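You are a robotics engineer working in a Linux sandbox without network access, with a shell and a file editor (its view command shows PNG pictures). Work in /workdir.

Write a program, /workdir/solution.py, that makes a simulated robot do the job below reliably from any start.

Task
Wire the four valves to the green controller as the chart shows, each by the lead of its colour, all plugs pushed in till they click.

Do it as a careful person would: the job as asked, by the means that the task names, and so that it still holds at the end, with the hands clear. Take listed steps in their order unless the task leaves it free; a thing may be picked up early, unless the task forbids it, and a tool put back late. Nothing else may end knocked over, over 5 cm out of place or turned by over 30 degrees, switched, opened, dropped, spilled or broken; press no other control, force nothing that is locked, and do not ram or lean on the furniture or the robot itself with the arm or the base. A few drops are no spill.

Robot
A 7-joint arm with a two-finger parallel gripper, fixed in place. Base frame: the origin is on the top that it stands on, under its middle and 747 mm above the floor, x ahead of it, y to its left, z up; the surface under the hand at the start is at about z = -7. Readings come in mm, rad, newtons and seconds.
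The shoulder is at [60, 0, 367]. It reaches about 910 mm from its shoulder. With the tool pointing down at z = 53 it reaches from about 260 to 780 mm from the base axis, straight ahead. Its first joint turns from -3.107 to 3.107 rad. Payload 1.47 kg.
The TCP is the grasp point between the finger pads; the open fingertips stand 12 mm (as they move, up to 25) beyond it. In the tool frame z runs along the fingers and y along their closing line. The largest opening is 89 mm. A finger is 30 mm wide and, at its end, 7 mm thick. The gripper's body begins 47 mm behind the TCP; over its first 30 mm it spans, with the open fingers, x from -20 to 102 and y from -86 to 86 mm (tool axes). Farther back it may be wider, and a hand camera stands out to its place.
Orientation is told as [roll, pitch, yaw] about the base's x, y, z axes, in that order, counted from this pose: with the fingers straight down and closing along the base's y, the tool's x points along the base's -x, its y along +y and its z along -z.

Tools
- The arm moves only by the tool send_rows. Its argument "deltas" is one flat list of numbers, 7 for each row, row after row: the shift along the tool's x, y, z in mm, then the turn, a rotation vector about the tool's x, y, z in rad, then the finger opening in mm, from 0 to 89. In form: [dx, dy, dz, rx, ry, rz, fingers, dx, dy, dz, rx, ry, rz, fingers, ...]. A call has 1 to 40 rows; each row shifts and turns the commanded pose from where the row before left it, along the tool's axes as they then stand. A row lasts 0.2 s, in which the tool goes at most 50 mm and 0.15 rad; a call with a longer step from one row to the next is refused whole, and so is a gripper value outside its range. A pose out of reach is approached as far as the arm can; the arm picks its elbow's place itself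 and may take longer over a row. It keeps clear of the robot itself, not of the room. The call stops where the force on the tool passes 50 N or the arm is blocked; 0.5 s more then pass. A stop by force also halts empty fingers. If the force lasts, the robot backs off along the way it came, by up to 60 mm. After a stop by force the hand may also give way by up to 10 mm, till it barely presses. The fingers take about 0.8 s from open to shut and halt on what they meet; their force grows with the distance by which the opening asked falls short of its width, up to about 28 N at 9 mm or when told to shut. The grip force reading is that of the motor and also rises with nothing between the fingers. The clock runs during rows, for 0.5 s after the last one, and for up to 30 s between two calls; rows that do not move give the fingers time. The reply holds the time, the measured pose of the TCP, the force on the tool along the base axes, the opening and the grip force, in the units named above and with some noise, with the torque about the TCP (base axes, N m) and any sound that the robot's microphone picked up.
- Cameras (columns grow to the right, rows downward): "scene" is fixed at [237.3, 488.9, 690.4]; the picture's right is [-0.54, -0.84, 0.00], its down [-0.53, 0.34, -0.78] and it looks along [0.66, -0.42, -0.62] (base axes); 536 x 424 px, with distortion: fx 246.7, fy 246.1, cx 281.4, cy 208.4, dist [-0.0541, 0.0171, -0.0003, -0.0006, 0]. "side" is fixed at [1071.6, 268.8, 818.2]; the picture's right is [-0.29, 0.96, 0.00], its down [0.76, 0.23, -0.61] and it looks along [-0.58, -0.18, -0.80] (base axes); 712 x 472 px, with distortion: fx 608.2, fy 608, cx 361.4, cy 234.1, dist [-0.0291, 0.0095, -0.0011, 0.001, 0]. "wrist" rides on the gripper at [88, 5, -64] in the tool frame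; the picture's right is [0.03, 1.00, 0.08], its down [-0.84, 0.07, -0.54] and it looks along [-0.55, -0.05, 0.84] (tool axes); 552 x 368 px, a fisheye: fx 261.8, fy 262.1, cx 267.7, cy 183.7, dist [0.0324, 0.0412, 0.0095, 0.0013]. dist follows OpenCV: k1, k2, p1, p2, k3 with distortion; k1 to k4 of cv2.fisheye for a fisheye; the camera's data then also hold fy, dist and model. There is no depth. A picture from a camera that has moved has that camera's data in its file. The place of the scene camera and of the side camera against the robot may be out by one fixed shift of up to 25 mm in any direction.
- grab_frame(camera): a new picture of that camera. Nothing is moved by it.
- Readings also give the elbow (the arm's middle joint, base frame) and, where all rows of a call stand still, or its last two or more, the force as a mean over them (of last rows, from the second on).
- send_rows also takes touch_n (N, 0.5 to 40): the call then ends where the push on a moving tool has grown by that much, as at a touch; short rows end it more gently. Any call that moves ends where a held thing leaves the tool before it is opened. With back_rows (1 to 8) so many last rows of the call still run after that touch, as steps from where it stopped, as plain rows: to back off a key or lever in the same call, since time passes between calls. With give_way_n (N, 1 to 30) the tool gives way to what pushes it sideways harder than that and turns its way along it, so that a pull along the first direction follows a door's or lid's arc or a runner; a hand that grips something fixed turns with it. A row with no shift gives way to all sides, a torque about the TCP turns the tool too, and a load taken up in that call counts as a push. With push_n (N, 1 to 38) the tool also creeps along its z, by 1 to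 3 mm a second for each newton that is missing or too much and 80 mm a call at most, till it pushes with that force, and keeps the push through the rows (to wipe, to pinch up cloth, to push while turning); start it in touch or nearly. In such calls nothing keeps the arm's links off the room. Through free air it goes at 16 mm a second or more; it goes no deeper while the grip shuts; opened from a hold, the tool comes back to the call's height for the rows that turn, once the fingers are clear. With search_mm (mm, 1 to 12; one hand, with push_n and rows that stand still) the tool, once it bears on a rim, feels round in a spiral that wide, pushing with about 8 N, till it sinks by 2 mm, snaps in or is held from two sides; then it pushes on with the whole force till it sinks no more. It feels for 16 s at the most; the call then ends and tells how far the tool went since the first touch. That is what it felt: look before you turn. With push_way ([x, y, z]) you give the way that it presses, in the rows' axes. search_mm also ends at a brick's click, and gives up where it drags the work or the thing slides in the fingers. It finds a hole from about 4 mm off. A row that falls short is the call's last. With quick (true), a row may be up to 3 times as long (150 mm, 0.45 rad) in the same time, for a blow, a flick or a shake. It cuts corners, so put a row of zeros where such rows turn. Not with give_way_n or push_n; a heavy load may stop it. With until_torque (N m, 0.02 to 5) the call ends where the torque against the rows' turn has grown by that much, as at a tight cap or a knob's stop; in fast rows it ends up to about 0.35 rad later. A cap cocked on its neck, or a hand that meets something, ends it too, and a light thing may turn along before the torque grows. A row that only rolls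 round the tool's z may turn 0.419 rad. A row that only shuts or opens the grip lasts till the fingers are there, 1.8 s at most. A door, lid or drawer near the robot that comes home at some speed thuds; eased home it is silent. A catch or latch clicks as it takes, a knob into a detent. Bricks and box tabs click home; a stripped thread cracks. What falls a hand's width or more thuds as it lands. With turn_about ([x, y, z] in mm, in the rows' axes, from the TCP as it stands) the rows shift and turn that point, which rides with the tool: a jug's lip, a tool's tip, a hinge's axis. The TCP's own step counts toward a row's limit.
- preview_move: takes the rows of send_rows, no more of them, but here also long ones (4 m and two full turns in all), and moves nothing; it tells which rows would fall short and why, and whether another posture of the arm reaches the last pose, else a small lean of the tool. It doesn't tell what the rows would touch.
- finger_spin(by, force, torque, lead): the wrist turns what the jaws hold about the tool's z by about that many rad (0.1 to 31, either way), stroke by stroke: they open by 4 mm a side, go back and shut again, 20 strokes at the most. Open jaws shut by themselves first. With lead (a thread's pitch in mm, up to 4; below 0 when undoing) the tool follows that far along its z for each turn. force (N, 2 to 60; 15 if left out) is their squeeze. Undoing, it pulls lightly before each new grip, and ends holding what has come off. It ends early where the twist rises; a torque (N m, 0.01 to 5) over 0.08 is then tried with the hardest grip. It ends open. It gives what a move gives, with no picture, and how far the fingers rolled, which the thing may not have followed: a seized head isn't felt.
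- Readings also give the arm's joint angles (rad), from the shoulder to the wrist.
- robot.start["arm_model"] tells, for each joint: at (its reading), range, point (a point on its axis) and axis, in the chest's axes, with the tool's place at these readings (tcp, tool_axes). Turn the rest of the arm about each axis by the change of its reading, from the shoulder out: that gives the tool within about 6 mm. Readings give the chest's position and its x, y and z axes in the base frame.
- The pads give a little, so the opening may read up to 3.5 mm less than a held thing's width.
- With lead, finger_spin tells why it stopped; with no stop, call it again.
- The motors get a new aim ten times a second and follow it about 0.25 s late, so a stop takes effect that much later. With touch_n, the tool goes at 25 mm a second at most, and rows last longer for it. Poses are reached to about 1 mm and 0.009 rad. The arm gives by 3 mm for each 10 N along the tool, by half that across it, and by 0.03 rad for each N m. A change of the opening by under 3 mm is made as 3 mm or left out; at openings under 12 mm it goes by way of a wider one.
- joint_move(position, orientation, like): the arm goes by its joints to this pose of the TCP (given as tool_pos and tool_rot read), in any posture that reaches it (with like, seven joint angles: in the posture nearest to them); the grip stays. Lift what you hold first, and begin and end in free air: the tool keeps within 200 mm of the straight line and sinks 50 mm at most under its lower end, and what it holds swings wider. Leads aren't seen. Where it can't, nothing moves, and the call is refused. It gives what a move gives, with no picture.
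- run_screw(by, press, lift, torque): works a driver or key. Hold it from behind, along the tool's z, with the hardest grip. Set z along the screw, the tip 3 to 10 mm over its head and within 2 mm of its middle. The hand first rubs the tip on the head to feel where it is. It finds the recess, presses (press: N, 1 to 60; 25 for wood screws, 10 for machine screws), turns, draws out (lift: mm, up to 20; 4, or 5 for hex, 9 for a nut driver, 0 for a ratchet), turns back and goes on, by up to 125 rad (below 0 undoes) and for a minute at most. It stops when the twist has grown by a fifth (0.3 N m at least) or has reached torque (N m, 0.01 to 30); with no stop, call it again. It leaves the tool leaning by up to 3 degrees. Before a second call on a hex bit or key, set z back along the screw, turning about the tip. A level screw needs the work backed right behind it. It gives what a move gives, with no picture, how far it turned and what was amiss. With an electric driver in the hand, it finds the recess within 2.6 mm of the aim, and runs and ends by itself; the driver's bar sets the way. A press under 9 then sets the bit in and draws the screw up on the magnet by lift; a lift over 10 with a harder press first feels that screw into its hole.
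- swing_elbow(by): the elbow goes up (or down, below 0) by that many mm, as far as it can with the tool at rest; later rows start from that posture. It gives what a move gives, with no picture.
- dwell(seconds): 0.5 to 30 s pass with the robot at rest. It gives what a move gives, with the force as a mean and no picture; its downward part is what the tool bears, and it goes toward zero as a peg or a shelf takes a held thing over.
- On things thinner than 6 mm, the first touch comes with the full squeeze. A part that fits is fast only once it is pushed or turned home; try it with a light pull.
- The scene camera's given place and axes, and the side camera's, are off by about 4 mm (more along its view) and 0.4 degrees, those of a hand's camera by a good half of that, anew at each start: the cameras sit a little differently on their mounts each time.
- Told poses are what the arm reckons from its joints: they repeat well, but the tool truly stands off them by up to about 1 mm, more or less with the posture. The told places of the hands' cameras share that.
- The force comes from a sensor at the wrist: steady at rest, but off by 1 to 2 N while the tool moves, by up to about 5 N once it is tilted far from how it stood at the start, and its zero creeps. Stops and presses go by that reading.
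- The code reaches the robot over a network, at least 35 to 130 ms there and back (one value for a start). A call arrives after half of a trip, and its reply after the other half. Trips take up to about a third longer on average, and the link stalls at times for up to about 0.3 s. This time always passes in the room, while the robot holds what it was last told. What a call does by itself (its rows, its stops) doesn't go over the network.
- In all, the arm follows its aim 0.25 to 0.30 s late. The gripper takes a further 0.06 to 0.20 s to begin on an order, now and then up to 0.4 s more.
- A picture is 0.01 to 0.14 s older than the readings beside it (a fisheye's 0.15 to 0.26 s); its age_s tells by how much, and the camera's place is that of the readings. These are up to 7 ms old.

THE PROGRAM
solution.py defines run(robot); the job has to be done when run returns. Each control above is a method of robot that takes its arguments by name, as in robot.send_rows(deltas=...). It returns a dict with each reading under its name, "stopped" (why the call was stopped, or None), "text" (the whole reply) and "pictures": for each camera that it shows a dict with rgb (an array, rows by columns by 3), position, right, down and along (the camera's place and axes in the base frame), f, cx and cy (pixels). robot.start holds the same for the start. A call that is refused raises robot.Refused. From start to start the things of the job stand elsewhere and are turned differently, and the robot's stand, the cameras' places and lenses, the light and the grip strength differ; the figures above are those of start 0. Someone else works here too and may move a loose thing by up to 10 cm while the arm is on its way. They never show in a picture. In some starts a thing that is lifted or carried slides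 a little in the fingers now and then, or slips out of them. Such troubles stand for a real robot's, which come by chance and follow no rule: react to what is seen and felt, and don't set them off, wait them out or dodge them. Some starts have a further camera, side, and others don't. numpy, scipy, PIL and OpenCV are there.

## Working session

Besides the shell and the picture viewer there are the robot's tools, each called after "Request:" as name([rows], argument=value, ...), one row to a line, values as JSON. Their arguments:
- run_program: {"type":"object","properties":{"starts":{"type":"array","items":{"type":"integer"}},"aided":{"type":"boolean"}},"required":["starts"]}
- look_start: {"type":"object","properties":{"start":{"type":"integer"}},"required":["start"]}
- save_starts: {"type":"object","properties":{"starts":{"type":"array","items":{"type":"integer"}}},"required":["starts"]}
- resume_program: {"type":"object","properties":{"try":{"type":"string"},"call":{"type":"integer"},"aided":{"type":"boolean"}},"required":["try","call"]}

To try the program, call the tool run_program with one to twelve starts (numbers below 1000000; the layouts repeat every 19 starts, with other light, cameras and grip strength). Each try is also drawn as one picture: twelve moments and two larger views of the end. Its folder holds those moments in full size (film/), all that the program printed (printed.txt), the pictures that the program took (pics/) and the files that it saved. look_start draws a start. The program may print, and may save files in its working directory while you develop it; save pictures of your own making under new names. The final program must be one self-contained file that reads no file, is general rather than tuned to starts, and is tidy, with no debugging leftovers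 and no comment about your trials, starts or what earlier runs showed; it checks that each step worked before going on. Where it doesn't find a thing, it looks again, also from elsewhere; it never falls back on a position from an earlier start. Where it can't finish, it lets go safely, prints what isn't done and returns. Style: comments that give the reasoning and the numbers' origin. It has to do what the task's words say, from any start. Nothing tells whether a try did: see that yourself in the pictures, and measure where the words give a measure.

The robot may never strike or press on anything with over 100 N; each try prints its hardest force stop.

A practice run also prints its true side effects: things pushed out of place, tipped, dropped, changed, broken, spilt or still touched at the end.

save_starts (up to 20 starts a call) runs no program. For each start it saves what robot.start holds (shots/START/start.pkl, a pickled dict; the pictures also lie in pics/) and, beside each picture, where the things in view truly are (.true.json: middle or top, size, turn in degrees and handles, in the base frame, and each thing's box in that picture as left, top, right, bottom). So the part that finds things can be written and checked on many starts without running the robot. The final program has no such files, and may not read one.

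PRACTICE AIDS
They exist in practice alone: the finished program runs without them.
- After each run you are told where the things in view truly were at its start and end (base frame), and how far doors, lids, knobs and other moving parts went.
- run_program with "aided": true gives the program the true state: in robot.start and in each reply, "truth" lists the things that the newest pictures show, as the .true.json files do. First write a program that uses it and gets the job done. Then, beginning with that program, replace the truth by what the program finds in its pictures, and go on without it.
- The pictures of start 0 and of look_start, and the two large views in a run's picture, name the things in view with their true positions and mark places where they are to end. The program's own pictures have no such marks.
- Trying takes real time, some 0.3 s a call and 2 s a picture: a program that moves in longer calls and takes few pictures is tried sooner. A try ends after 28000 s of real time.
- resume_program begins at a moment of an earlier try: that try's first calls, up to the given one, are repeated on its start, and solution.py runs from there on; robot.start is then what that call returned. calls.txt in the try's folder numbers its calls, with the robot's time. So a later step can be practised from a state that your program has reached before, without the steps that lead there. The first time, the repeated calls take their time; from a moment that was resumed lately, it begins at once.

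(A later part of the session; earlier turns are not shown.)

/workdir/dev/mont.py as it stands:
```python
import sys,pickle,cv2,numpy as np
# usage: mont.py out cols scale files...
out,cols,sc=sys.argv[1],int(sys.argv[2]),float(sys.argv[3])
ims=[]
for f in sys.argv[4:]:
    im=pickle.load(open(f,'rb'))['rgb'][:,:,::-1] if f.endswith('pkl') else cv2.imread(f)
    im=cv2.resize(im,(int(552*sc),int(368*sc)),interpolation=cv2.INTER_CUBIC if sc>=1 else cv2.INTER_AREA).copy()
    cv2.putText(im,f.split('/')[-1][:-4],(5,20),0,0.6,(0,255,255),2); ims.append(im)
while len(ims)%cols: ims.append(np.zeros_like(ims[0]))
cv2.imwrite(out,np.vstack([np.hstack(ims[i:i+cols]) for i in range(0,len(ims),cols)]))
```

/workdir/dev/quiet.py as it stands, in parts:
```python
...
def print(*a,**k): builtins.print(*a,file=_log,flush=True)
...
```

Request:
run_program(starts=[0,3,8,16], aided=true)

```text
start 0: the program ran to its end; ended at 1166 s after 655 calls; force stops 0; side effects: none; picture: runs/008_start0/film.png
truly, at the start (base frame, mm): red lead middle [576.0, -49.0, -3.0]; red plug middle [839.0, -35.0, 0.0], turned -64.0 degrees; red plug middle [308.0, 5.0, 0.0], turned 86.0 degrees; blue lead middle [423.0, -77.0, -5.0]; blue plug middle [701.0, -108.0, 0.0], turned -100.0 degrees; blue plug middle [161.0, -98.0, 0.0], turned 141.0 degrees; yellow lead middle [440.0, 25.0, -5.0]; yellow plug middle [659.0, 73.0, 0.0], turned -41.0 degrees; yellow plug middle [188.0, 8.0, 0.0], turned 117.0 degrees; green lead middle [566.0, -89.0, -4.0]; green plug middle [842.0, -60.0, 0.0], turned -26.0 degrees; green plug middle [293.0, -112.0, 0.0], turned -104.0 degrees; wiring chart middle [587.0, -279.0, 125.0], turned -179.0 degrees
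truly, at the end (base frame, mm): red lead middle [437.0, 67.0, 91.0]; red plug middle [535.0, 163.0, 60.0], turned -85.0 degrees; red plug middle [338.0, 147.0, 82.0], turned 91.0 degrees; blue lead middle [620.0, 42.0, 44.0]; blue plug middle [716.0, 169.0, 82.0], turned -88.0 degrees; blue plug middle [382.0, 2.0, 0.0], turned -82.0 degrees; yellow lead middle [392.0, 67.0, 88.0]; yellow plug middle [469.0, 159.0, 58.0], turned -82.0 degrees; yellow plug middle [255.0, 141.0, 82.0], turned 157.0 degrees; green lead middle [612.0, 42.0, 49.0]; green plug middle [633.0, 164.0, 82.0], turned 99.0 degrees; green plug middle [397.0, 19.0, 0.0], turned 88.0 degrees; wiring chart middle [587.0, -279.0, 125.0], turned -179.0 degrees

start 3: the program ran to its end; ended at 976 s after 583 calls; force stops 0; side effects: none; picture: runs/008_start3/film.png
truly, at the start (base frame, mm): red lead middle [557.0, -10.0, -2.0]; red plug middle [826.0, 23.0, 2.0], turned -82.0 degrees; red plug middle [289.0, -18.0, 2.0], turned -107.0 degrees; blue lead middle [518.0, -114.0, -2.0]; blue plug middle [787.0, -63.0, 2.0], turned -101.0 degrees; blue plug middle [250.0, -137.0, 2.0], turned -112.0 degrees; yellow lead middle [451.0, 43.0, -2.0]; yellow plug middle [708.0, 52.0, 2.0], turned -125.0 degrees; yellow plug middle [190.0, -30.0, 2.0], turned 119.0 degrees; green lead middle [523.0, -25.0, -2.0]; green plug middle [773.0, 37.0, 2.0], turned -92.0 degrees; green plug middle [287.0, -83.0, 2.0], turned -120.0 degrees; wiring chart middle [575.0, -293.0, 123.0], turned -178.0 degrees
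truly, at the end (base frame, mm): red lead middle [430.0, 77.0, 104.0]; red plug middle [515.0, 181.0, 60.0], turned -80.0 degrees; red plug middle [319.0, 157.0, 84.0], turned 96.0 degrees; blue lead middle [585.0, 92.0, 106.0]; blue plug middle [696.0, 195.0, 84.0], turned -84.0 degrees; blue plug middle [482.0, 179.0, 60.0], turned 91.0 degrees; yellow lead middle [389.0, 113.0, 67.0]; yellow plug middle [449.0, 176.0, 61.0], turned -86.0 degrees; yellow plug middle [237.0, 149.0, 84.0], turned 96.0 degrees; green lead middle [507.0, 85.0, 89.0]; green plug middle [613.0, 187.0, 84.0], turned -129.0 degrees; green plug middle [416.0, 172.0, 60.0], turned 96.0 degrees; wiring chart middle [575.0, -293.0, 123.0], turned -178.0 degrees

start 8: the program ran to its end; ended at 771 s after 477 calls; force stops 0; side effects: none; picture: runs/008_start8/film.png
truly, at the start (base frame, mm): red lead middle [487.0, -60.0, 2.0]; red plug middle [756.0, -57.0, 6.0], turned 112.0 degrees; red plug middle [214.0, -27.0, 6.0], turned 89.0 degrees; blue lead middle [599.0, -113.0, 1.0]; blue plug middle [847.0, -85.0, 6.0], turned 140.0 degrees; blue plug middle [333.0, -94.0, 6.0], turned -92.0 degrees; yellow lead middle [436.0, -5.0, 1.0]; yellow plug middle [712.0, -1.0, 6.0], turned -91.0 degrees; yellow plug middle [164.0, 15.0, 6.0], turned 91.0 degrees; green lead middle [595.0, -41.0, 3.0]; green plug middle [875.0, -6.0, 6.0], turned 97.0 degrees; green plug middle [315.0, -60.0, 6.0], turned 109.0 degrees; wiring chart middle [425.0, -327.0, 128.0], turned 169.0 degrees
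truly, at the end (base frame, mm): red lead middle [438.0, 34.0, 120.0]; red plug middle [547.0, 123.0, 67.0], turned -93.0 degrees; red plug middle [341.0, 132.0, 92.0], turned 108.0 degrees; blue lead middle [632.0, 23.0, 131.0]; blue plug middle [736.0, 107.0, 92.0], turned -73.0 degrees; blue plug middle [513.0, 126.0, 67.0], turned 91.0 degrees; yellow lead middle [431.0, 56.0, 54.0]; yellow plug middle [685.0, 7.0, 6.0], turned -100.0 degrees; yellow plug middle [254.0, 138.0, 92.0], turned 86.0 degrees; green lead middle [545.0, 26.0, 97.0]; green plug middle [649.0, 112.0, 92.0], turned -92.0 degrees; green plug middle [443.0, 130.0, 67.0], turned 87.0 degrees; wiring chart middle [425.0, -327.0, 128.0], turned 169.0 degrees

start 16: the program ran to its end; ended at 1101 s after 641 calls; force stops 0; side effects: none; picture: runs/008_start16/film.png
truly, at the start (base frame, mm): red lead middle [568.0, 3.0, -6.0]; red plug middle [832.0, -40.0, -2.0], turned -113.0 degrees; red plug middle [308.0, 43.0, -2.0], turned 151.0 degrees; blue lead middle [581.0, -176.0, -7.0]; blue plug middle [834.0, -87.0, -2.0], turned -66.0 degrees; blue plug middle [318.0, -127.0, -2.0], turned -117.0 degrees; yellow lead middle [423.0, 19.0, -7.0]; yellow plug middle [694.0, 49.0, -2.0], turned -81.0 degrees; yellow plug middle [163.0, 59.0, -2.0], turned 84.0 degrees; green lead middle [477.0, -50.0, -7.0]; green plug middle [746.0, -83.0, -2.0], turned -111.0 degrees; green plug middle [202.0, -47.0, -2.0], turned -106.0 degrees; wiring chart middle [496.0, -314.0, 116.0], turned -178.0 degrees
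truly, at the end (base frame, mm): red lead middle [491.0, 99.0, 82.0]; red plug middle [555.0, 158.0, 61.0], turned -89.0 degrees; red plug middle [341.0, 151.0, 87.0], turned -70.0 degrees; blue lead middle [645.0, 64.0, 105.0]; blue plug middle [751.0, 155.0, 87.0], turned -70.0 degrees; blue plug middle [519.0, 158.0, 61.0], turned 102.0 degrees; yellow lead middle [441.0, 87.0, 59.0]; yellow plug middle [686.0, 31.0, -2.0], turned 86.0 degrees; yellow plug middle [252.0, 149.0, 87.0], turned -86.0 degrees; green lead middle [535.0, 63.0, 100.0]; green plug middle [661.0, 154.0, 87.0], turned -156.0 degrees; green plug middle [447.0, 156.0, 61.0], turned 91.0 degrees; wiring chart middle [496.0, -314.0, 116.0], turned -178.0 degrees
```

```bash
cd /workdir; sed -e 's/array//g; s/np.float64//g' runs/008_start3/log.txt | cut -c1-170 | head -64; for s in 0 3 8 16; do echo == $s; grep -E 'TROUBLE|HEARD|GAVE|^lay|^plug in|Error' runs/008_start$s/log.txt | sed -e 's/array//g; s/Plug(colour=//g; s/middle=//g; s/way=//g; s/Grasp.*//; s/  */ /g' | cut -c1-150; done
```

```text
SURVEY call 28 t 37.4 []
    [v10 call 33]
    [v11 call 36]
    [v12 call 39]
    [v13 call 42]
  loose {'r': [(292, -15, 3, -160), (822, 24, -1, 11)], 'y': [(703, 56, 1, -36), (192, -27, 3, -153)], 'g': [(290, -83, 3, 154), (768, 39, 0, -2)], 'b': [(255, -136, 5, 1
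plug in Plug(colour='yellow', middle=([192.26, -26.96,   3.17]), way=([-0.89, -0.45,  0.  ])) 0 Grasp(pose=Pose(place=([209.11, -18.48,  23.91]), heading=3.60788786168227
    [v14 call 48]
  close [ 2.35 -1.01 -0.  ] 0.8 0.0
  held [-3.97  0.   27.71] 40.1 13.6 13.594330611048415
    [v15 call 55] true yellow plug [-1.6  0.7 32.4] tilt 90
  in hand [0.24 0.35 0.22] [26.05 15.14] 13.6
    [v16 call 58] true yellow plug [-2.1  0.6 32.3] tilt 90
  in hand [0.21 0.51 0.19] [25.58 15.99] 13.6
  turn 0.0
    [v17 call 64] true yellow plug [-1.5  0.2 31.2] tilt 1
  in hand [0.21 0.4  0.19] [25.96 15.32] 13.6
  start [-0.1   0.43  9.38] [ 0.4  -0.32  0.5 ]
   push [0.2  0.33 7.98] [-1.71  1.07  0.59] 13.6 
   push [-0.    0.53  6.88] [-0.62  0.29  2.  ] 13.6 
   push [0.1  0.73 6.28] [-0.26 -0.15  3.12] 13.6 
   push [0.2  0.43 5.68] [-0.55 -0.36  5.34] 13.6 
   push [-0.    0.73  4.88] [-0.72 -0.55  6.57] 13.6 
   push [0.1  0.73 3.78] [-0.93 -0.93  8.31] 13.6 
   push [-0.1   0.73  3.48] [ 0.4  -0.55  9.51] 13.6 
   push [0.1  0.63 2.08] [ 0.76 -0.48  9.15] 13.6 
   push [-0.    0.43  0.78] [ 0.81 -0.28  9.14] 13.6 
   push [-0.    0.73 -0.42] [ 0.71 -0.25  9.08] 13.6 heard: snap
   more [-0.    0.73 -0.62] [ 0.86 -1.07 13.28] 13.6 
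   more [ 0.1   0.83 -0.82] [ 0.61 -1.55 16.79] 13.6 
   ease [ 0.2   0.43 -0.52] [-0.25  0.85  3.95] 13.6 
    [v18 call 83]
SURVEY call 84 t 129.3 [0]
    [v19 call 89]
    [v20 call 92]
    [v21 call 95]
    [v22 call 98]
  loose {'r': [(292, -15, 3, -160), (821, 24, 0, 11)], 'y': [(638, 69, 2, -4)], 'g': [(290, -83, 4, 153), (768, 40, 1, -5)], 'b': [(254, -137, 4, 156)]}
lay out Plug(colour='yellow', middle=([637.85,  68.5 ,   2.09]), way=([ 1.  , -0.07,  0.02])) Plug(colour='yellow', middle=([337.96, -56.38,   1.36]), way=([-0.99, -0.1 ,
  cord width 3.2
    [v23 call 110] true yellow plug [46.6 -2.5 22.7] tilt 82
SURVEY call 112 t 192.3 [0]
    [v24 call 117]
    [v25 call 120]
    [v26 call 123]
    [v27 call 126]
    [v28 call 129]
  loose {'r': [(293, -16, 3, -160), (824, 23, 3, 11)], 'y': [(344, -65, 4, -179)], 'g': [(292, -84, 4, 153), (770, 39, 4, -5)], 'b': [(256, -137, 5, 159), (783, -60, 3, -
plug in Plug(colour='yellow', middle=([343.58, -64.72,   3.83]), way=([-1.  , -0.02,  0.06])) 3 Grasp(pose=Pose(place=([364.29, -64.29,  22.72]), heading=3.16248166501105
    [v29 call 135]
  close [ 0.72 -0.96 -0.  ] 0.5 0.06
  held [-4.78 -0.   28.31] 36.8 13.6 13.594330611048415
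    [v30 call 142] true yellow plug [-3.4 -0.2 33.8] tilt 90
  in hand [0.19 0.41 0.17] [25.38 15.53] 13.6
    [v31 call 145] true yellow plug [-3.6 -0.3 33.7] tilt 90
  in hand [0.12 0.18 0.11] [25.34 15.82] 13.6
  turn 0.0
    [v32 call 151] true yellow plug [-3.5 -1.1 33.9] tilt 4
  in hand [-0.1   0.18 -0.1 ] [26.27 15.8 ] 13.6
  start [-0.31  0.45  9.91] [ 0.46 -0.43  2.09]
   push [0.19 0.85 9.71] [-0.52 -0.43  2.97] 13.6 
   push [0.89 1.45 8.51] [ 0.31 -0.2   4.58] 13.6 
   push [0.99 1.45 8.11] [1.49 1.13 3.86] 13.6 
   push [1.39 1.65 7.51] [-0.1  -0.22  6.73] 13.6 
== 0
plug in 'yellow', ([656.66, 69.69, 1.07]), ([0.61, 0.79, 0.06])) 3 
plug in 'yellow', ([191.75, 3.83, 0.52]), ([-0.95, -0.3 , -0.01])) 0 
lay out 'red', ([316.99, 4.83, 4.79]), ([-0.99, 0.11, -0.05])) 'red', ([345.45, -8.49, -0.29]), ([-1. , -0.06, -0. ])) 
lay out 'red', ([343.53, 6.41, -0.53]), ([-0.98, 0.01, -0.2 ])) 'red', ([345.45, -8.49, -0.29]), ([-1. , -0.06, -0. ])) 
plug in 'red', ([887.39, -31.41, 0.48]), ([ 1. , -0.05, -0.03])) 5 
TROUBLE the red plug did not click
plug in 'blue', ([ 696.52, -107.14, 1.86]), ([ 0.99, -0.14, -0. ])) 7 
TROUBLE the hand did not get through (None)
plug in 'green', ([858.44, -42.11, 1.65]), ([0.98, 0.18, 0.01])) 6 
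lay out 'green', ([325.05, -70.22, 0.95]), ([-0.86, -0.51, -0.01])) 'green', ([ 391.36, -105.92, -0.29]), ([-1. , -0.06, -0. ])) 
plug in 'red', ([292.37, -13.33, 0.59]), ([-0.94, 0.35, 0.02])) 1 
lay out 'green', ([ 389.93, -111.62, 2.12]), ([-0.99, -0.15, -0.02])) 'green', ([387.77, -46.02, -0.29]), ([-1. , -0.06, -0. ])) 
lay out 'green', ([389.35, -60.56, 3.51]), ([-0.95, -0.25, -0.17])) 'green', ([346.65, -28.45, -0.29]), ([-1. , -0.06, -0. ])) 
lay out 'green', ([353.37, -55.87, 1.18]), ([-0.89, -0.45, 0.02])) 'green', ([390.17, -85.95, -0.29]), ([-1. , -0.06, -0. ])) 
lay out 'green', ([391.32, -77.6 , 2.41]), ([-1. , 0.02, -0.03])) 'green', ([386.57, -26.06, -0.29]), ([-1. , -0.06, -0. ])) 
lay out 'green', ([391.4 , -54.14, 1.59]), ([-0.9 , -0.43, 0.02])) 'green', ([ 391.36, -105.92, -0.29]), ([-1. , -0.06, -0. ])) 
lay out 'blue', ([373.93, -96.56, 2.45]), ([-0.98, -0.1 , -0.17])) 'blue', ([384.18, 13.87, -0.29]), ([-1. , -0.06, -0. ])) 
TROUBLE no plug can be taken
GAVE UP 96.8 is not a number from 0 to 89
== 3
plug in 'yellow', ([192.26, -26.96, 3.17]), ([-0.89, -0.45, 0. ])) 0 
lay out 'yellow', ([637.85, 68.5 , 2.09]), ([ 1. , -0.07, 0.02])) 'yellow', ([337.96, -56.38, 1.36]), ([-0.99, -0.1 , 0. ])) 
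plug in 'yellow', ([343.58, -64.72, 3.83]), ([-1. , -0.02, 0.06])) 3 
plug in 'green', ([290.35, -83.06, 3.67]), ([-0.89, 0.45, 0.04])) 2 
plug in 'green', ([769.67, 36.96, 1.64]), ([ 1. , -0.06, 0.01])) 6 
TROUBLE the hand did not get through (None)
plug in 'green', ([768.52, 35.13, 1.11]), ([ 1. , -0.02, -0.07])) 6 
plug in 'red', ([292.16, -15.52, 3.35]), ([-0.94, -0.34, 0.05])) 1 
plug in 'red', ([733.37, 13.35, 2.19]), ([ 1. , 0. , -0.03])) 5 
plug in 'blue', ([780.76, -59.84, 1.89]), ([ 0.98, -0.17, 0.01])) 7 
TROUBLE the hand did not get through (None)
plug in 'blue', ([ 329.64, -105.54, 3.01]), ([-0.83, -0.56, 0.03])) 4 
== 8
plug in 'yellow', ([167.33, 15.02, 5.29]), ([-1. , 0.08, -0.02])) 0 
plug in 'green', ([319.26, -59.9 , 7.22]), ([-0.99, 0.11, 0.03])) 2 
plug in 'green', ([872.3 , -3.4 , 6.59]), ([ 0.97, 0.22, -0.04])) 6 
plug in 'red', ([751.87, -57.81, 6.86]), ([0.93, 0.36, 0.07])) 5 
plug in 'red', ([189.18, -23.38, 6.49]), ([-1. , -0. , 0.03])) 1 
plug in 'blue', ([337.72, -93.31, 7.05]), ([-1. , 0.01, 0.06])) 4 
plug in 'blue', ([846.9 , -87.18, 5.75]), ([0.83, 0.55, 0.04])) 7 
TROUBLE no plug can be taken
GAVE UP 96.8 is not a number from 0 to 89
== 16
lay out 'yellow', ([166.95, 58.83, -1.06]), ([-0.99, 0.13, 0.06])) 'yellow', ([313.74, -24.1 , -2.05]), ([-1. , -0.01, -0. ])) 
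plug in 'red', ([827.99, -36.64, -0.88]), ([ 0.94, -0.35, -0.05])) 5 
lay out 'red', ([297.7 , 45.39, 0.39]), ([-0.87, 0.48, 0.1 ])) 'red', ([393.48, -3.09, -2.05]), ([-1. , -0.01, -0. ])) 
plug in 'red', ([393.62, -6.78, 0.36]), ([-0.99, 0.09, 0.04])) 1 
TROUBLE the red plug did not click
plug in 'red', ([401.51, -23.71, -0.78]), ([-0.43, 0.9 , 0.03])) 1 
plug in 'yellow', ([316.2, 12.7, -0.7]), ([-0.1 , 0.99, 0.07])) 0 
plug in 'green', ([206.83, -47.02, 0.21]), ([-0.96, 0.29, -0.02])) 2 
plug in 'green', ([740.86, -86.3 , 0.78]), ([ 0.87, -0.49, 0.01])) 6 
plug in 'blue', ([830.32, -87.62, -1.6 ]), ([ 0.9 , 0.43, -0.01])) 7 
plug in 'blue', ([ 378.96, -112.4 , -0.87]), ([-0.91, -0.41, 0.05])) 4 
TROUBLE the hand did not get through (stopped in row 2: the held thing left the tool; the commanded pose is now the measured one)
plug in 'blue', ([ 376.26, -111.9 , -0.88]), ([-0.93, -0.37, -0. ])) 4 
TROUBLE no plug can be taken
GAVE UP 96.9 is not a number from 0 to 89
```

View /workdir/runs/008_start0/film.png

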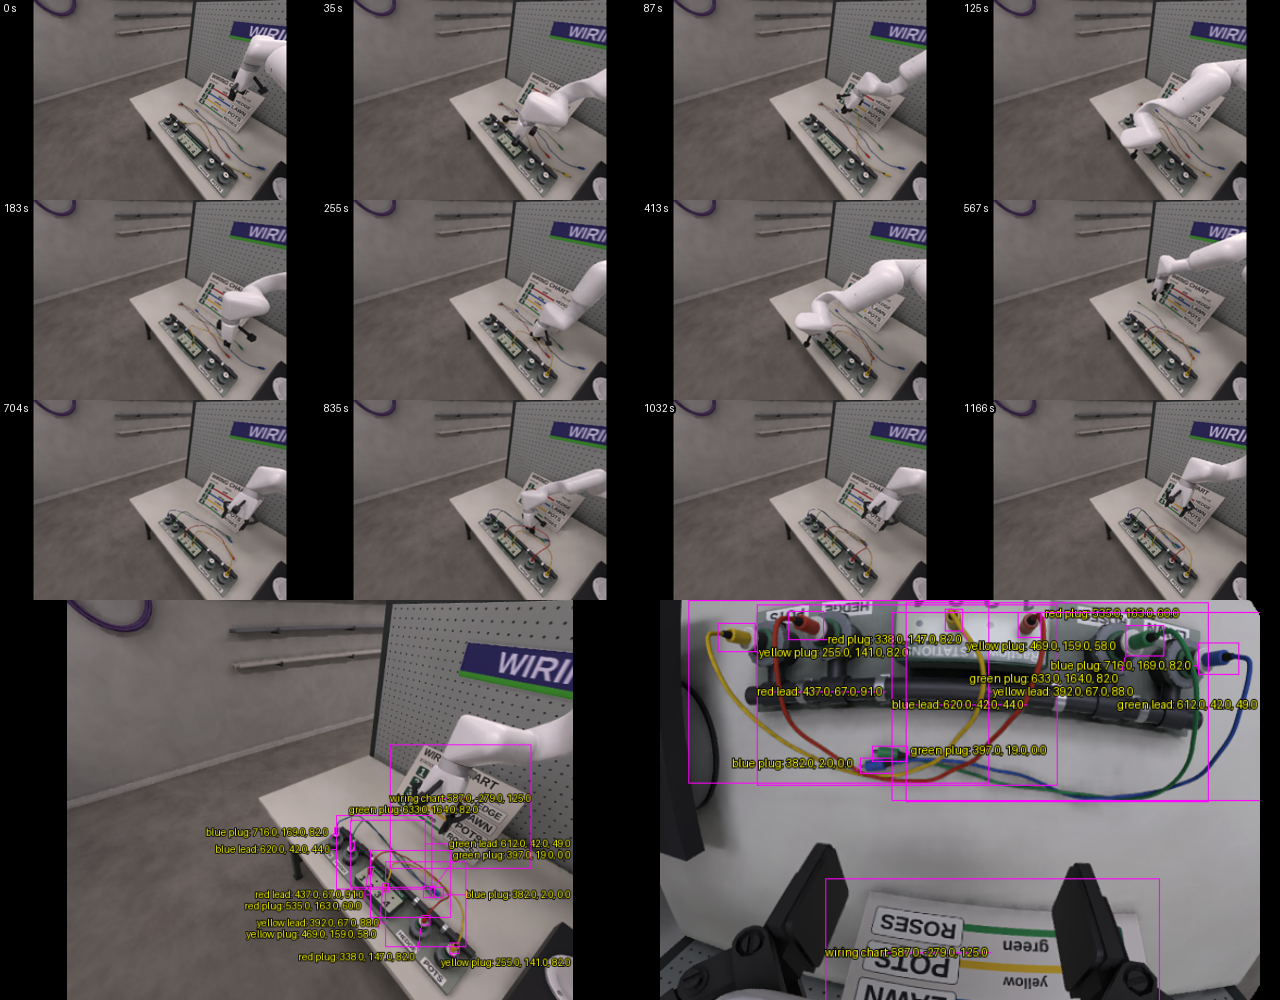

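```bash
cd /workdir
grep -B28 -A1 'did not click' runs/008_start0/log.txt | cut -c1-120; grep -B22 -A1 'did not click' runs/008_start16/log.txt | cut -c1-120; sed -n '/^44 /,/^86 /p' runs/008_start3/trace.txt | cut -c1-60 | awk 'NR<20||NR>33'
```

```text
  turn 0.0
    [v45 call 235] true red plug [-5.  -0.4 29.9] tilt 2
  in hand [0.53 0.44 0.58] [25.22 13.63] 13.5
  start [-0.17  0.44  8.63] [-0.24  0.09  0.75]
   push [-0.17  0.44  8.23] [-0.15 -0.14  1.3 ] 13.5 
   push [-0.27  0.34  7.33] [-0.5  -0.4   3.33] 13.5 
   push [-0.27  0.44  7.03] [-0.89 -0.54  4.46] 13.5 
   push [-0.17  0.44  6.43] [-1.84 -0.93  6.91] 13.5 
   push [-0.17  0.34  6.23] [-1.97 -0.46  8.55] 13.5 
   push [-0.07  0.44  5.93] [-2.32 -0.56 10.3 ] 13.5 
   push [-0.17  0.54  5.03] [-1.62 -1.19 11.23] 13.5 
   push [-0.27  0.44  5.03] [-1.27 -0.56 11.98] 13.5 
   push [-0.17  0.44  4.73] [-1.65 -0.67 13.49] 13.5 
   push [0.13 0.44 4.53] [-2.11 -0.85 15.55] 13.5 
   push [0.33 0.54 4.03] [-2.74 -1.03 17.59] 13.5 
   push [0.03 0.64 3.73] [-1.9  -1.02 19.42] 13.5 
   push [0.13 1.04 3.13] [-2.12 -0.95 20.34] 13.5 
   push [-0.37  1.24  2.63] [-2.06 -0.3  20.41] 13.5 
   push [-0.47  1.64  1.43] [-1.57 -0.05 20.78] 13.5 
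   push [-0.47  2.04  1.03] [-1.62 -0.12 21.24] 13.5 
   push [-0.87  1.44 -1.37] [ 0.24  0.4  18.27] 13.5 
   push [-0.77  1.44 -1.37] [-1.21 -0.78 20.86] 13.5 
   push [-0.77  1.44 -1.47] [-1.99 -0.6  24.63] 13.5 
   push [-0.77  1.44 -1.47] [-2.98 -0.99 27.03] 13.5 
   push [-0.77  1.44 -1.47] [-4.01 -1.49 29.4 ] 13.5 
   push [-0.77  1.44 -1.47] [-2.36 -1.33 30.41] 13.5 
   push [-0.77  1.44 -1.47] [-3.13 -1.71 32.55] 13.5 
   push [-0.77  1.44 -1.47] [-3.91 -1.53 36.4 ] 13.5 
TROUBLE the red plug did not click
SURVEY call 264 t 447.8 [0, 3]
   push [-0.22  4.12  6.87] [-1.89  2.95 20.15] 14.8 
   push [-0.42  5.42  5.37] [-1.52  4.16 20.68] 14.8 
   push [-0.52  6.42  4.17] [-1.39  4.67 21.31] 14.8 
   push [-0.72  8.02  3.07] [-1.15  5.33 20.43] 14.8 
   push [-0.82  9.22  1.47] [-0.46  6.63 20.31] 14.8 
   push [-0.82 10.02  0.57] [-0.41  7.53 19.44] 14.8 
   push [-0.82 11.42 -0.73] [-0.54  7.75 18.57] 14.8 
   push [-0.72 12.82 -2.03] [-0.66  7.82 17.34] 14.8 
   push [-1.22 14.32 -4.03] [-0.23  7.85 16.29] 14.8 
   push [-1.02 15.72 -5.53] [ 0.58  7.51 15.35] 14.8 
   push [-1.22 16.52 -6.83] [ 0.3   7.58 15.11] 14.8 
   push [-1.12 16.72 -7.63] [-0.13  6.83 16.7 ] 14.8 
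   push [-1.12 16.82 -7.73] [-0.66  5.5  19.57] 14.8 
   push [-1.02 16.92 -7.93] [-0.29  2.86 22.9 ] 14.8 
   push [-0.82 17.32 -8.53] [-0.12  2.1  25.12] 14.8 
   push [-0.62 18.22 -9.53] [-0.96  1.62 26.21] 14.8 
   push [ -0.82  18.72 -10.23] [-0.79  2.71 26.84] 14.8 
   push [ -0.92  19.92 -12.13] [-0.13  3.85 25.77] 14.8 
   push [ -1.12  20.32 -13.23] [ 0.35  4.44 24.92] 14.8 
   push [ -0.82  20.92 -14.63] [ 0.31  4.89 24.01] 14.8 
   push [ -1.02  22.52 -18.13] [ 0.47  6.13 17.5 ] 14.4 
   push [ -1.02  22.72 -19.93] [-0.2   6.58 15.76] 14.4 
TROUBLE the red plug did not click
SURVEY call 219 t 400.8 [5]
44 preview every row is in reach
45 61.9 [347.6  31.9 194.3] [207.   0.] F [ 0.13 -0.21  0.09
46 65.0 [209.2 -18.8  80.2] [207.  50.] F [-0.29 -0.03 -0.1 
47 66.0 [209.3 -18.9  80.2] [207.  50.] F [-0.13  0.04  0.26
49 67.4 [211.3 -18.7  77.8] [207.  50.] F [-0.2  -0.28  0.3 
50 70.0 [211.6 -19.3  40.2] [207.  50.] F [-0.17 -0.03  0.04
51 73.2 [211.6 -19.5  22.9] [207.  50.] F [ 0.  -0.3  0.8] w
52 74.5 [211.4 -19.6  24. ] [207.  50.] F [-0.19 -0.14  0.35
53 76.1 [211.3 -19.5  24. ] [208.  50.] F [-0.22 -0.03  0.26
54 77.2 [211.4 -19.5  24. ] [208.  50.] F [-0.29 -0.01  0.24
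56 80.5 [211.  -19.7  78.4] [208.  50.] F [-0.1  -0.08  0.08
57 81.6 [211.  -19.7  78.4] [208.  50.] F [-0.04 -0.13  0.02
59 preview every row is in reach
60 89.4 [347.9  31.7 155.2] [207.  16.] F [ 0.12 -0.18  0.21
61 93.6 [340.7  75.3 174.9] [96. -0.] F [ 0.26 -0.19  0.01] 
62 100.6 [232.9 170.  137. ] [ 96. -40.] F [ 0.22 -0.23  0.3
63 101.7 [232.8 170.  137. ] [ 96. -40.] F [ 0.31 -0.27  0.4
65 103.7 [233.1 170.5 117.7] [ 96. -40.] F [ 0.31 -0.18  0.3
66 105.1 [233.3 170.7 116.7] [ 96. -40.] F [ 0.4  -0.32  0.5
81 126.1 [228.9 208.3 152.1] [ 96. -40.] F [ 0.19 -0.44  0.4
82 127.2 [228.9 208.2 152.1] [ 96. -40.] F [ 0.22 -0.39  0.3
84 129.3 [229.4 207.9 252.1] [ 96. -40.] F [ 0.25 -0.3   0.6
85 132.0 [481.1  29.9 244.7] [96. 14.] F [ 1.13 -0.52 -0.08]
86 134.2 [480.   28.5 245. ] [96. 15.] F [ 0.4 -0.3  0. ] w 
```

```bash
cd /workdir; for s in 0 3 16; do grep -B3 -A1 'get through' runs/008_start$s/log.txt | cut -c1-100; done
```

```text
   more [-0.84  0.54 -0.62] [ 0.03  0.78 10.98] 13.5 
   more [-0.84  0.64 -0.62] [-0.62  0.58 12.32] 13.5 
   ease [-0.84  0.54 -0.62] [1.58 1.18 8.46] 13.5 
TROUBLE the hand did not get through (None)
SURVEY call 326 t 545.5 [0, 3, 7]
    [v50 call 261] true green plug [-1.2  0.7 29.8] tilt 90
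  in hand [2.87 0.51 2.7 ] [19.62 13.79] 14.0
  turn 0.0
TROUBLE the hand did not get through (None)
SURVEY call 267 t 473.1 [0, 2, 3]
--
   more [-0.53  0.6  -1.2 ] [ 0.38 -0.74 18.79] 13.6 
   more [-0.43  0.7  -1.2 ] [-0.48 -0.97 20.4 ] 13.6 
   ease [-0.53  0.6  -1.2 ] [ 3.9   0.25 12.78] 13.6 
TROUBLE the hand did not get through (None)
SURVEY call 510 t 862.4 [0, 1, 2, 3, 5, 6, 7]
  held [-5.32  0.   26.53] 35.8 14.8 14.700454778966222
    [v94 call 557] true blue plug [-3.6  0.2 31.3] tilt 90
  in hand [ 0.25 -0.93  0.18] [27.84 15.67] 14.8
TROUBLE the hand did not get through (stopped in row 2: the held thing left the tool; the commanded 
SURVEY call 560 t 970.1 [0, 1, 2, 5, 6, 7]
```

```bash
cd /workdir; t(){ awk -v a=$2 -v b=$3 '$1>=a&&$1<=b' runs/008_start$1/trace.txt | sed 's/  */ /g' | cut -c1-190; echo; }; t 0 303 309;t 0 321 326; t 3 258 266; t 3 505 509; t 16 555 560; t 0 252 256; grep -B40 'did not click' runs/008_start16/log.txt | head -19 | cut -c1-100; grep -E '^25[2-7] ' runs/008_start0/calls.txt; cat runs/008_start0/printed.txt | head
```

```text
304 512.6 [715.3 186.1 116. ] [ 93. -33.] F [0.17 0.25 0.19] w 13.5 q [ 0.46 1.44 -0.02 0.39 -0.5 1.56 -1.11] None 
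305 514.1 [715.6 186.6 114.7] [ 93. -33.] F [0.24 0.2 0.03] w 13.5 q [ 0.47 1.42 -0.05 0.43 -0.48 1.54 -1.1 ] None 
306 515.4 [715.3 186.5 113.6] [ 93. -33.] F [0.06 0.11 0.14] w 13.5 q [ 0.47 1.44 -0.05 0.39 -0.47 1.55 -1.11] None 
307 516.9 [715.2 186.5 113.1] [ 93. -33.] F [-0.06 0.19 1.39] w 13.5 q [ 0.47 1.44 -0.05 0.39 -0.47 1.55 -1.11] None 
308 518.1 [715.3 186.9 112. ] [ 93. -33.] F [-0.01 -0.39 2.68] w 13.5 q [ 0.47 1.42 -0.07 0.43 -0.46 1.53 -1.1 ] None 
309 519.3 [715.2 187. 111.7] [ 93. -33.] F [-0.37 -0.52 3.92] w 13.5 q [ 0.47 1.42 -0.07 0.43 -0.46 1.53 -1.1 ] None 

321 533.8 [714.8 187.5 105.2] [ 93. -33.] F [-0.62 0.58 12.32] w 13.5 q [ 0.48 1.39 -0.1 0.52 -0.43 1.48 -1.08] None 
322 535.0 [714.8 187.4 105.2] [ 94. -33.] F [1.58 1.18 8.46] w 13.5 q [ 0.48 1.38 -0.1 0.52 -0.43 1.48 -1.08] None 
323 536.9 [714.8 187.5 105.2] [ 94. -33.] F [0.24 0.17 0.68] w 21.4 q [ 0.48 1.38 -0.1 0.53 -0.43 1.47 -1.08] None 
324 538.0 [712.1 192.2 110.8] [ 93. -33.] F [0.1 0.4 0.3] w 21.4 q [ 0.49 1.44 -0.13 0.4 -0.39 1.54 -1.11] None 
325 539.6 [712.1 192.2 110.7] [ 93. -33.] F [0.22 0.13 0.22] w 29.7 q [ 0.49 1.44 -0.13 0.4 -0.39 1.54 -1.11] None 
326 545.5 [654.4 175.6 193.7] [93. -0.] F [0.02 0.16 0.25] w 29.7 q [ 0.22 0.64 0.09 1.53 -0.07 0.97 -1.3 ] None 

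259 442.2 [750.8 38.6 74.3] [-5. 57.] F [ 1.09 -0.4 0. ] w 14.0 q [ 0.88 1.28 -0.89 1.59 2.9 0.34 -1.91] None 
260 443.3 [750.9 38.7 74.3] [-5. 57.] F [ 1.05 -0.36 -0.21] w 14.0 q [ 0.88 1.28 -0.89 1.59 2.9 0.34 -1.91] None 
262 preview every row is in reach
263 449.9 [642.1 45. 151.6] [-3. 19.] F [ 1.01 -0.67 0.17] w 14.0 q [-0.33 0.94 0.81 1.44 2.14 -0.84 -2.3 ] None 
264 452.1 [634. 62.6 161.1] [37. 11.] F [ 1.2 -0.5 0. ] w 14.0 q [-0.47 1.51 1.63 1.19 1.59 -1.45 -3.06] None 
265 462.0 [751.1 37.8 21.4] [-5. 57.] F [ 1.19 -0.48 0.12] w 14.0 q [-0.54 1.77 1.19 1.53 0.27 -1.02 -1.44] None 
266 463.4 [751.1 37.7 21.4] [-5. 57.] F [ 1.1 -0.49 0.25] w 22.4 q [-0.54 1.77 1.19 1.53 0.27 -1.02 -1.44] None 

505 848.9 [692.7 214.9 105.1] [ 96. -34.] F [-0.48 -0.97 20.4 ] w 13.6 q [ 0.75 1.31 -0.6 0.79 0.04 1.33 -1.18] None 
506 850.1 [692.6 214.8 105.1] [ 96. -34.] F [ 3.9 0.25 12.78] w 13.6 q [ 0.75 1.31 -0.6 0.81 0.04 1.33 -1.18] None 
507 851.9 [692.6 214.9 105.1] [ 96. -34.] F [ 0.71 -0.2 0.63] w 21.6 q [ 0.75 1.31 -0.6 0.81 0.03 1.33 -1.18] None 
508 855.5 [684.3 245.1 145.7] [ 96. -33.] F [ 0.54 -0.31 0.4 ] w 21.6 q [ 0.69 1.38 -0.57 0.48 0.04 1.58 -1.19] None 
509 857.1 [684.3 245.1 145.7] [ 96. -33.] F [ 0.6 -0.23 0.34] w 29.6 q [ 0.69 1.38 -0.57 0.48 0.04 1.58 -1.19] None 

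555 958.8 [ 396.8 -104.1 18. ] [207. 57.] F [-0.75 0.12 -0.68] w 14.8 q [-0.66 1.17 0.73 1.72 -0.96 1.73 -2.99] None 
556 959.9 [ 396.8 -104.1 18. ] [207. 57.] F [-0.77 0.13 -0.64] w 14.8 q [-0.66 1.17 0.73 1.72 -0.96 1.73 -2.99] None 
558 962.3 [ 396.1 -104.1 63.4] [207. 57.] F [-0.8 0.1 -0.8] w 0.0 q [-0.69 1.06 0.78 1.78 -0.9 1.77 -3.01] stopped in row 2: the held thing left the tool; the commanded pose is now the measu
559 964.0 [ 396. -104. 63.5] [207. 57.] F [-0.89 0.19 -1.03] w 14.0 q [-0.69 1.06 0.78 1.78 -0.9 1.77 -3.01] None 
560 970.1 [ 396.6 -103.8 190.9] [207. 0.] F [-0.06 0.59 -0.09] w 14.0 q [-1.97 1.13 1.74 2.54 -1.18 1.3 -3.06] None 

252 428.5 [533.9 184.3 82.4] [ 93. -32.] F [-1.81 0.04 21.53] w 13.5 q [ 0.42 0.72 0.16 1.79 -0.7 1.05 -0.59] None 
253 429.7 [533.9 184.7 82. ] [ 93. -32.] F [-1.86 -0.03 21.99] w 13.5 q [ 0.42 0.73 0.15 1.78 -0.7 1.05 -0.59] None 
254 430.9 [533.5 184.1 79.6] [ 93. -32.] F [ 0. 0.49 19.02] w 13.5 q [ 0.42 0.73 0.16 1.79 -0.7 1.04 -0.59] None 
255 432.1 [533.6 184.1 79.6] [ 93. -32.] F [-1.45 -0.69 21.61] w 13.5 q [ 0.42 0.73 0.16 1.79 -0.7 1.04 -0.59] None 
256 433.4 [533.6 184.1 79.5] [ 93. -32.] F [-2.23 -0.51 25.38] w 13.5 q [ 0.42 0.73 0.16 1.79 -0.7 1.04 -0.59] None 

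  close [ 0.27  0.12 -0.  ] -0.0 0.04
  held [-4.07 -0.   25.94] 35.6 14.8 14.700454778966222
    [v35 call 175] true red plug [-2.8 -0.5 32.2] tilt 90
  in hand [ 0.5  -0.78  0.44] [27.75 15.98] 14.8
    [v36 call 178] true red plug [-3.2 -0.2 31.9] tilt 90
  in hand [ 0.2  -0.59  0.15] [27.66 15.16] 14.8
  turn 0.0
    [v37 call 184] true red plug [-3.9 -0.9 31.7] tilt 2
  in hand [ 0.37 -0.03  0.37] [26.78 15.  ] 14.8
  start [-0.02 -0.18  9.07] [-0.25 -0.15 -0.12]
   push [-0.02 -0.08  8.97] [-0.48 -0.47  2.93] 14.8 
   push [-0.02  0.02  8.97] [-0.99 -1.1   5.87] 14.8 
   push [-0.02  0.12  8.97] [-1.15 -0.42  8.58] 14.8 
   push [-0.02  0.22  8.87] [-1.48 -0.68 11.27] 14.8 
   push [-0.02  0.32  8.77] [-1.91 -1.09 14.27] 14.8 
   push [-0.02  2.02  8.17] [-1.51  0.53 17.49] 14.8 
   push [-0.02  2.12  8.07] [-2.03  1.19 19.29] 14.8 
   push [-0.22  3.72  7.17] [-1.38  2.76 20.29] 14.8 
   push [-0.22  4.12  6.87] [-1.89  2.95 20.15] 14.8 
252 428.5 s send_rows
253 429.7 s send_rows
254 430.9 s send_rows
255 432.1 s send_rows
256 433.4 s send_rows
257 434.6 s send_rows
```

```bash
cd /workdir; cat > dev/pushes.py <<'E'
import re,sys,glob
for f in sorted(glob.glob(f'/workdir/runs/{sys.argv[1]}_start*/log.txt')):
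    print(f)
    for blk in open(f).read().split('plug in ')[1:]:
        P=[[float(x) for x in re.findall(r'-?\d+\.?\d*',l)] for l in blk.splitlines() if l.startswith('   push')]
        if not P: continue
        c=re.search(r"colour='(\w+)",blk).group(1); idx=re.search(r'\)\) (\d) ',blk).group(1)
        print(' ',c[0],idx,'snap' if 'snap' in blk else 'NO  ',f'xy{P[-1][0]:.1f},{P[-1][1]:.1f}',' '.join(f'{p[2]:.1f}:{p[5]:.0f}' for p in P[1:18:2]+P[-1:]))
E
python3 dev/pushes.py 008; for s in 0 3 8 16; do awk '/w 1[34]\.[0-9] q/' runs/008_start$s/trace.txt | sed 's/  */ /g; s/\[ /[/g' | python3 -c "
import sys,re
prev=None
for l in sys.stdin:
    n=[float(x) for x in re.findall(r'-?\d+\.?\d*',l)]
    if prev and prev[6]>40 and n[6]<30 and prev[2]>600: print(prev[2:4],prev[5:7],prev[11:18],'->',n[11:18])
    prev=n
"; done; cd dev; python3 mont.py /tmp/m.png 4 0.8 ../runs/008_start3/pics/0{49,50}_wrist.png ../runs/008_start0/pics/04{5,9}_wrist.png; ls ../runs/008_start3/pics | head -5
```

```text
/workdir/runs/008_start0/log.txt
  y 3 snap xy-0.2,1.0 7.5:3 6.5:5 5.6:10 4.5:12 3.8:16 2.9:19 -0.9:14 -0.9:14
  y 0 snap xy0.5,0.3 7.4:2 6.1:6 4.7:9 2.3:9 0.6:9
  r 5 NO   xy-0.8,1.4 7.3:3 6.4:7 5.9:10 5.0:12 4.5:16 3.7:19 2.6:20 1.0:21 -1.4:21 -1.5:36
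  b 7 snap xy-0.7,0.5 7.3:1 5.9:4 4.6:6 4.0:8 3.5:10 3.0:11 -0.6:10 -0.6:10
  g 6 snap xy-0.2,0.2 7.2:3 6.7:4 5.8:7 4.9:9 4.4:12 3.7:14 0.3:12 0.3:12
  r 1 snap xy-0.1,0.8 7.8:3 6.6:6 5.0:11 4.4:15 1.9:14 0.8:14
/workdir/runs/008_start16/log.txt
  r 5 snap xy-0.5,0.4 8.0:3 7.1:6 6.1:9 5.6:12 4.7:15 4.2:17 3.8:20 0.9:19 0.9:19
  r 1 NO   xy-1.0,22.7 9.0:6 8.9:11 8.2:17 7.2:20 5.4:21 3.1:20 0.6:19 -2.0:17 -5.5:15 -19.9:16
  r 1 snap xy-0.7,0.7 7.1:3 6.0:5 5.0:8 3.3:10 0.4:10 0.4:10
  y 0 snap xy0.0,0.2 7.5:3 6.1:7 4.6:10 4.0:15 2.6:20 -0.3:14
  g 2 snap xy0.2,1.2 7.7:2 5.7:5 4.8:8 4.1:12 3.4:15 0.4:14 0.4:14
  g 6 snap xy-0.1,2.1 7.9:2 6.3:5 5.9:7 5.0:10 4.4:13 4.1:15 3.5:17 0.6:16 0.6:16
  b 7 snap xy-0.3,0.5 7.6:2 6.7:3 5.5:5 4.6:8 4.2:10 3.4:12 -0.6:10 -0.6:10
  b 4 snap xy0.4,0.9 7.2:2 6.0:4 5.1:7 3.9:11 2.7:12 0.1:12 0.1:12
/workdir/runs/008_start3/log.txt
  y 0 snap xy-0.0,0.7 6.9:2 5.7:5 3.8:8 2.1:9 -0.4:9 -0.4:9
  y 3 snap xy2.3,2.4 8.5:5 7.5:7 6.5:9 5.8:12 5.1:17 2.0:15 2.0:15
  g 2 snap xy0.2,0.6 7.6:3 6.4:6 5.2:9 3.2:12 1.4:12 1.4:12
  g 6 snap xy-0.9,0.2 7.9:2 6.5:6 6.0:7 5.4:10 4.9:13 4.3:16 3.5:19 2.8:22 2.3:23 -1.7:18
  r 1 snap xy0.6,0.1 7.3:1 6.2:5 5.2:9 4.1:13 3.2:17 -0.1:16 -0.1:16
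  r 5 snap xy-0.4,0.3 7.4:3 6.7:5 5.5:9 4.5:12 4.0:15 1.5:15 1.1:15
  b 7 snap xy-0.5,0.5 7.5:2 6.4:5 5.9:7 5.7:10 4.7:12 4.2:14 3.7:17 3.3:19 2.8:21 -1.1:17
  b 4 snap xy0.9,0.6 8.9:2 7.6:6 6.5:9 5.9:12 4.9:16 2.4:15 2.4:15
/workdir/runs/008_start8/log.txt
  y 0 snap xy-0.1,0.5 7.3:3 6.2:6 5.1:9 2.5:11 1.5:11
  g 2 snap xy0.2,0.4 7.5:3 6.3:7 5.8:10 4.5:14 3.9:17 2.9:21 0.3:16
  g 6 snap xy-0.2,1.2 7.7:2 7.0:4 5.9:6 5.4:8 4.9:10 4.0:13 3.2:15 0.1:14 0.1:14
  r 5 snap xy0.2,0.9 7.4:2 5.8:4 5.0:6 3.4:8 1.6:8
  r 1 snap xy0.5,0.5 7.3:2 5.9:5 4.9:8 3.7:11 0.9:9 0.9:9
  b 4 snap xy0.0,1.1 7.3:3 6.7:6 5.8:9 5.0:12 4.2:16 1.6:16 0.7:16
  b 7 snap xy-0.6,0.4 7.3:2 6.1:4 5.0:7 4.4:9 3.9:11 3.2:13 0.2:12 0.2:12
[643.4, 53.4] [51.0, 57.0] [-1.09, 1.31, 1.07, 2.09, 0.45, -0.04, -2.0] -> [-0.6, 0.4, 0.48, 2.21, 0.27, 0.43, -1.32]
[866.7, -30.3] [-2.0, 57.0] [-0.06, 1.35, 0.08, 1.17, 0.1, -0.38, -0.16] -> [0.07, 0.57, -0.1, 1.94, 0.14, 0.3, -0.09]
[678.0, -104.3] [-8.0, 57.0] [-0.35, 1.01, 0.2, 2.07, -0.0, -0.91, -0.2] -> [-0.09, 0.31, -0.06, 2.35, 0.16, 0.15, -0.17]
[838.7, -45.8] [11.0, 57.0] [-0.56, 1.41, 0.81, 1.36, 0.17, -0.33, -1.1] -> [0.05, 0.57, -0.16, 1.9, 0.45, 0.38, -0.64]
[750.9, 38.7] [-5.0, 57.0] [0.88, 1.28, -0.89, 1.59, 2.9, 0.34, -1.91] -> [-0.33, 0.94, 0.81, 1.44, 2.14, -0.84, -2.3]
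[751.1, 34.0] [-1.0, 57.0] [0.83, 1.23, -0.85, 1.63, 2.88, 0.41, -2.0] -> [0.76, 0.61, -0.68, 2.03, 0.83, 0.39, -0.48]
[715.6, 11.2] [1.0, 57.0] [0.82, 1.11, -0.82, 1.83, 2.88, 0.55, -2.13] -> [0.79, 0.53, -0.72, 2.17, 0.92, 0.35, -0.64]
[761.9, -57.9] [-11.0, 57.0] [0.72, 1.31, -0.9, 1.56, 2.83, 0.37, -1.86] -> [0.7, 0.69, -0.77, 1.97, 0.92, 0.45, -0.5]
[853.9, -8.0] [11.0, 50.0] [0.17, 1.24, -0.23, 1.07, 1.78, 0.23, -1.69] -> [0.57, 0.71, -0.7, 1.83, 0.91, 0.62, -0.89]
[732.6, -65.9] [21.0, 57.0] [0.29, 0.97, -0.56, 1.76, 2.33, 0.84, -2.33] -> [0.56, 0.69, -0.86, 1.96, 1.17, 0.72, -1.4]
[831.0, -98.6] [34.0, 50.0] [-0.1, 1.22, -0.25, 1.08, 1.55, 0.74, -1.9] -> [0.27, 0.73, -0.66, 1.73, 0.93, 0.81, -1.46]
[812.1, -31.9] [-20.0, 50.0] [0.41, 1.23, -0.53, 1.5, 0.25, -0.24, 0.5] -> [0.33, 0.61, -0.32, 1.88, 0.14, 0.42, 0.32]
[724.5, -77.4] [-29.0, 57.0] [0.59, 1.21, -0.62, 1.87, 0.49, -0.51, 0.53] -> [0.55, 0.53, -0.55, 2.11, 0.27, 0.3, 0.36]
[813.8, -95.9] [27.0, 43.0] [-0.17, 1.12, -0.01, 1.22, 1.25, 0.45, -1.72] -> [0.17, 0.67, -0.47, 1.76, 0.73, 0.68, -1.17]
000_scene.json
000_scene.png
000_side.json
000_side.png
000_wrist.json[ WARN:0@0.007] global loadsave.cpp:275 findDecoder imread_('../runs/008_start3/pics/049_wrist.png'): can't open/read file: check file path/integrity
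Traceback (most recent call last):
  File "/workdir/dev/mont.py", line 7, in <module>
    im=cv2.resize(im,(int(552*sc),int(368*sc)),interpolation=cv2.INTER_CUBIC if sc>=1 else cv2.INTER_AREA).copy()
       ~~~~~~~~~~^^^^^^^^^^^^^^^^^^^^^^^^^^^^^^^^^^^^^^^^^^^^^^^^^^^^^^^^^^^^^^^^^^^^^^^^^^^^^^^^^^^^^^^^^
cv2.error: OpenCV(4.12.0) /io/opencv/modules/imgproc/src/resize.cpp:4208: error: (-215:Assertion failed) !ssize.empty() in function 'resize'
```

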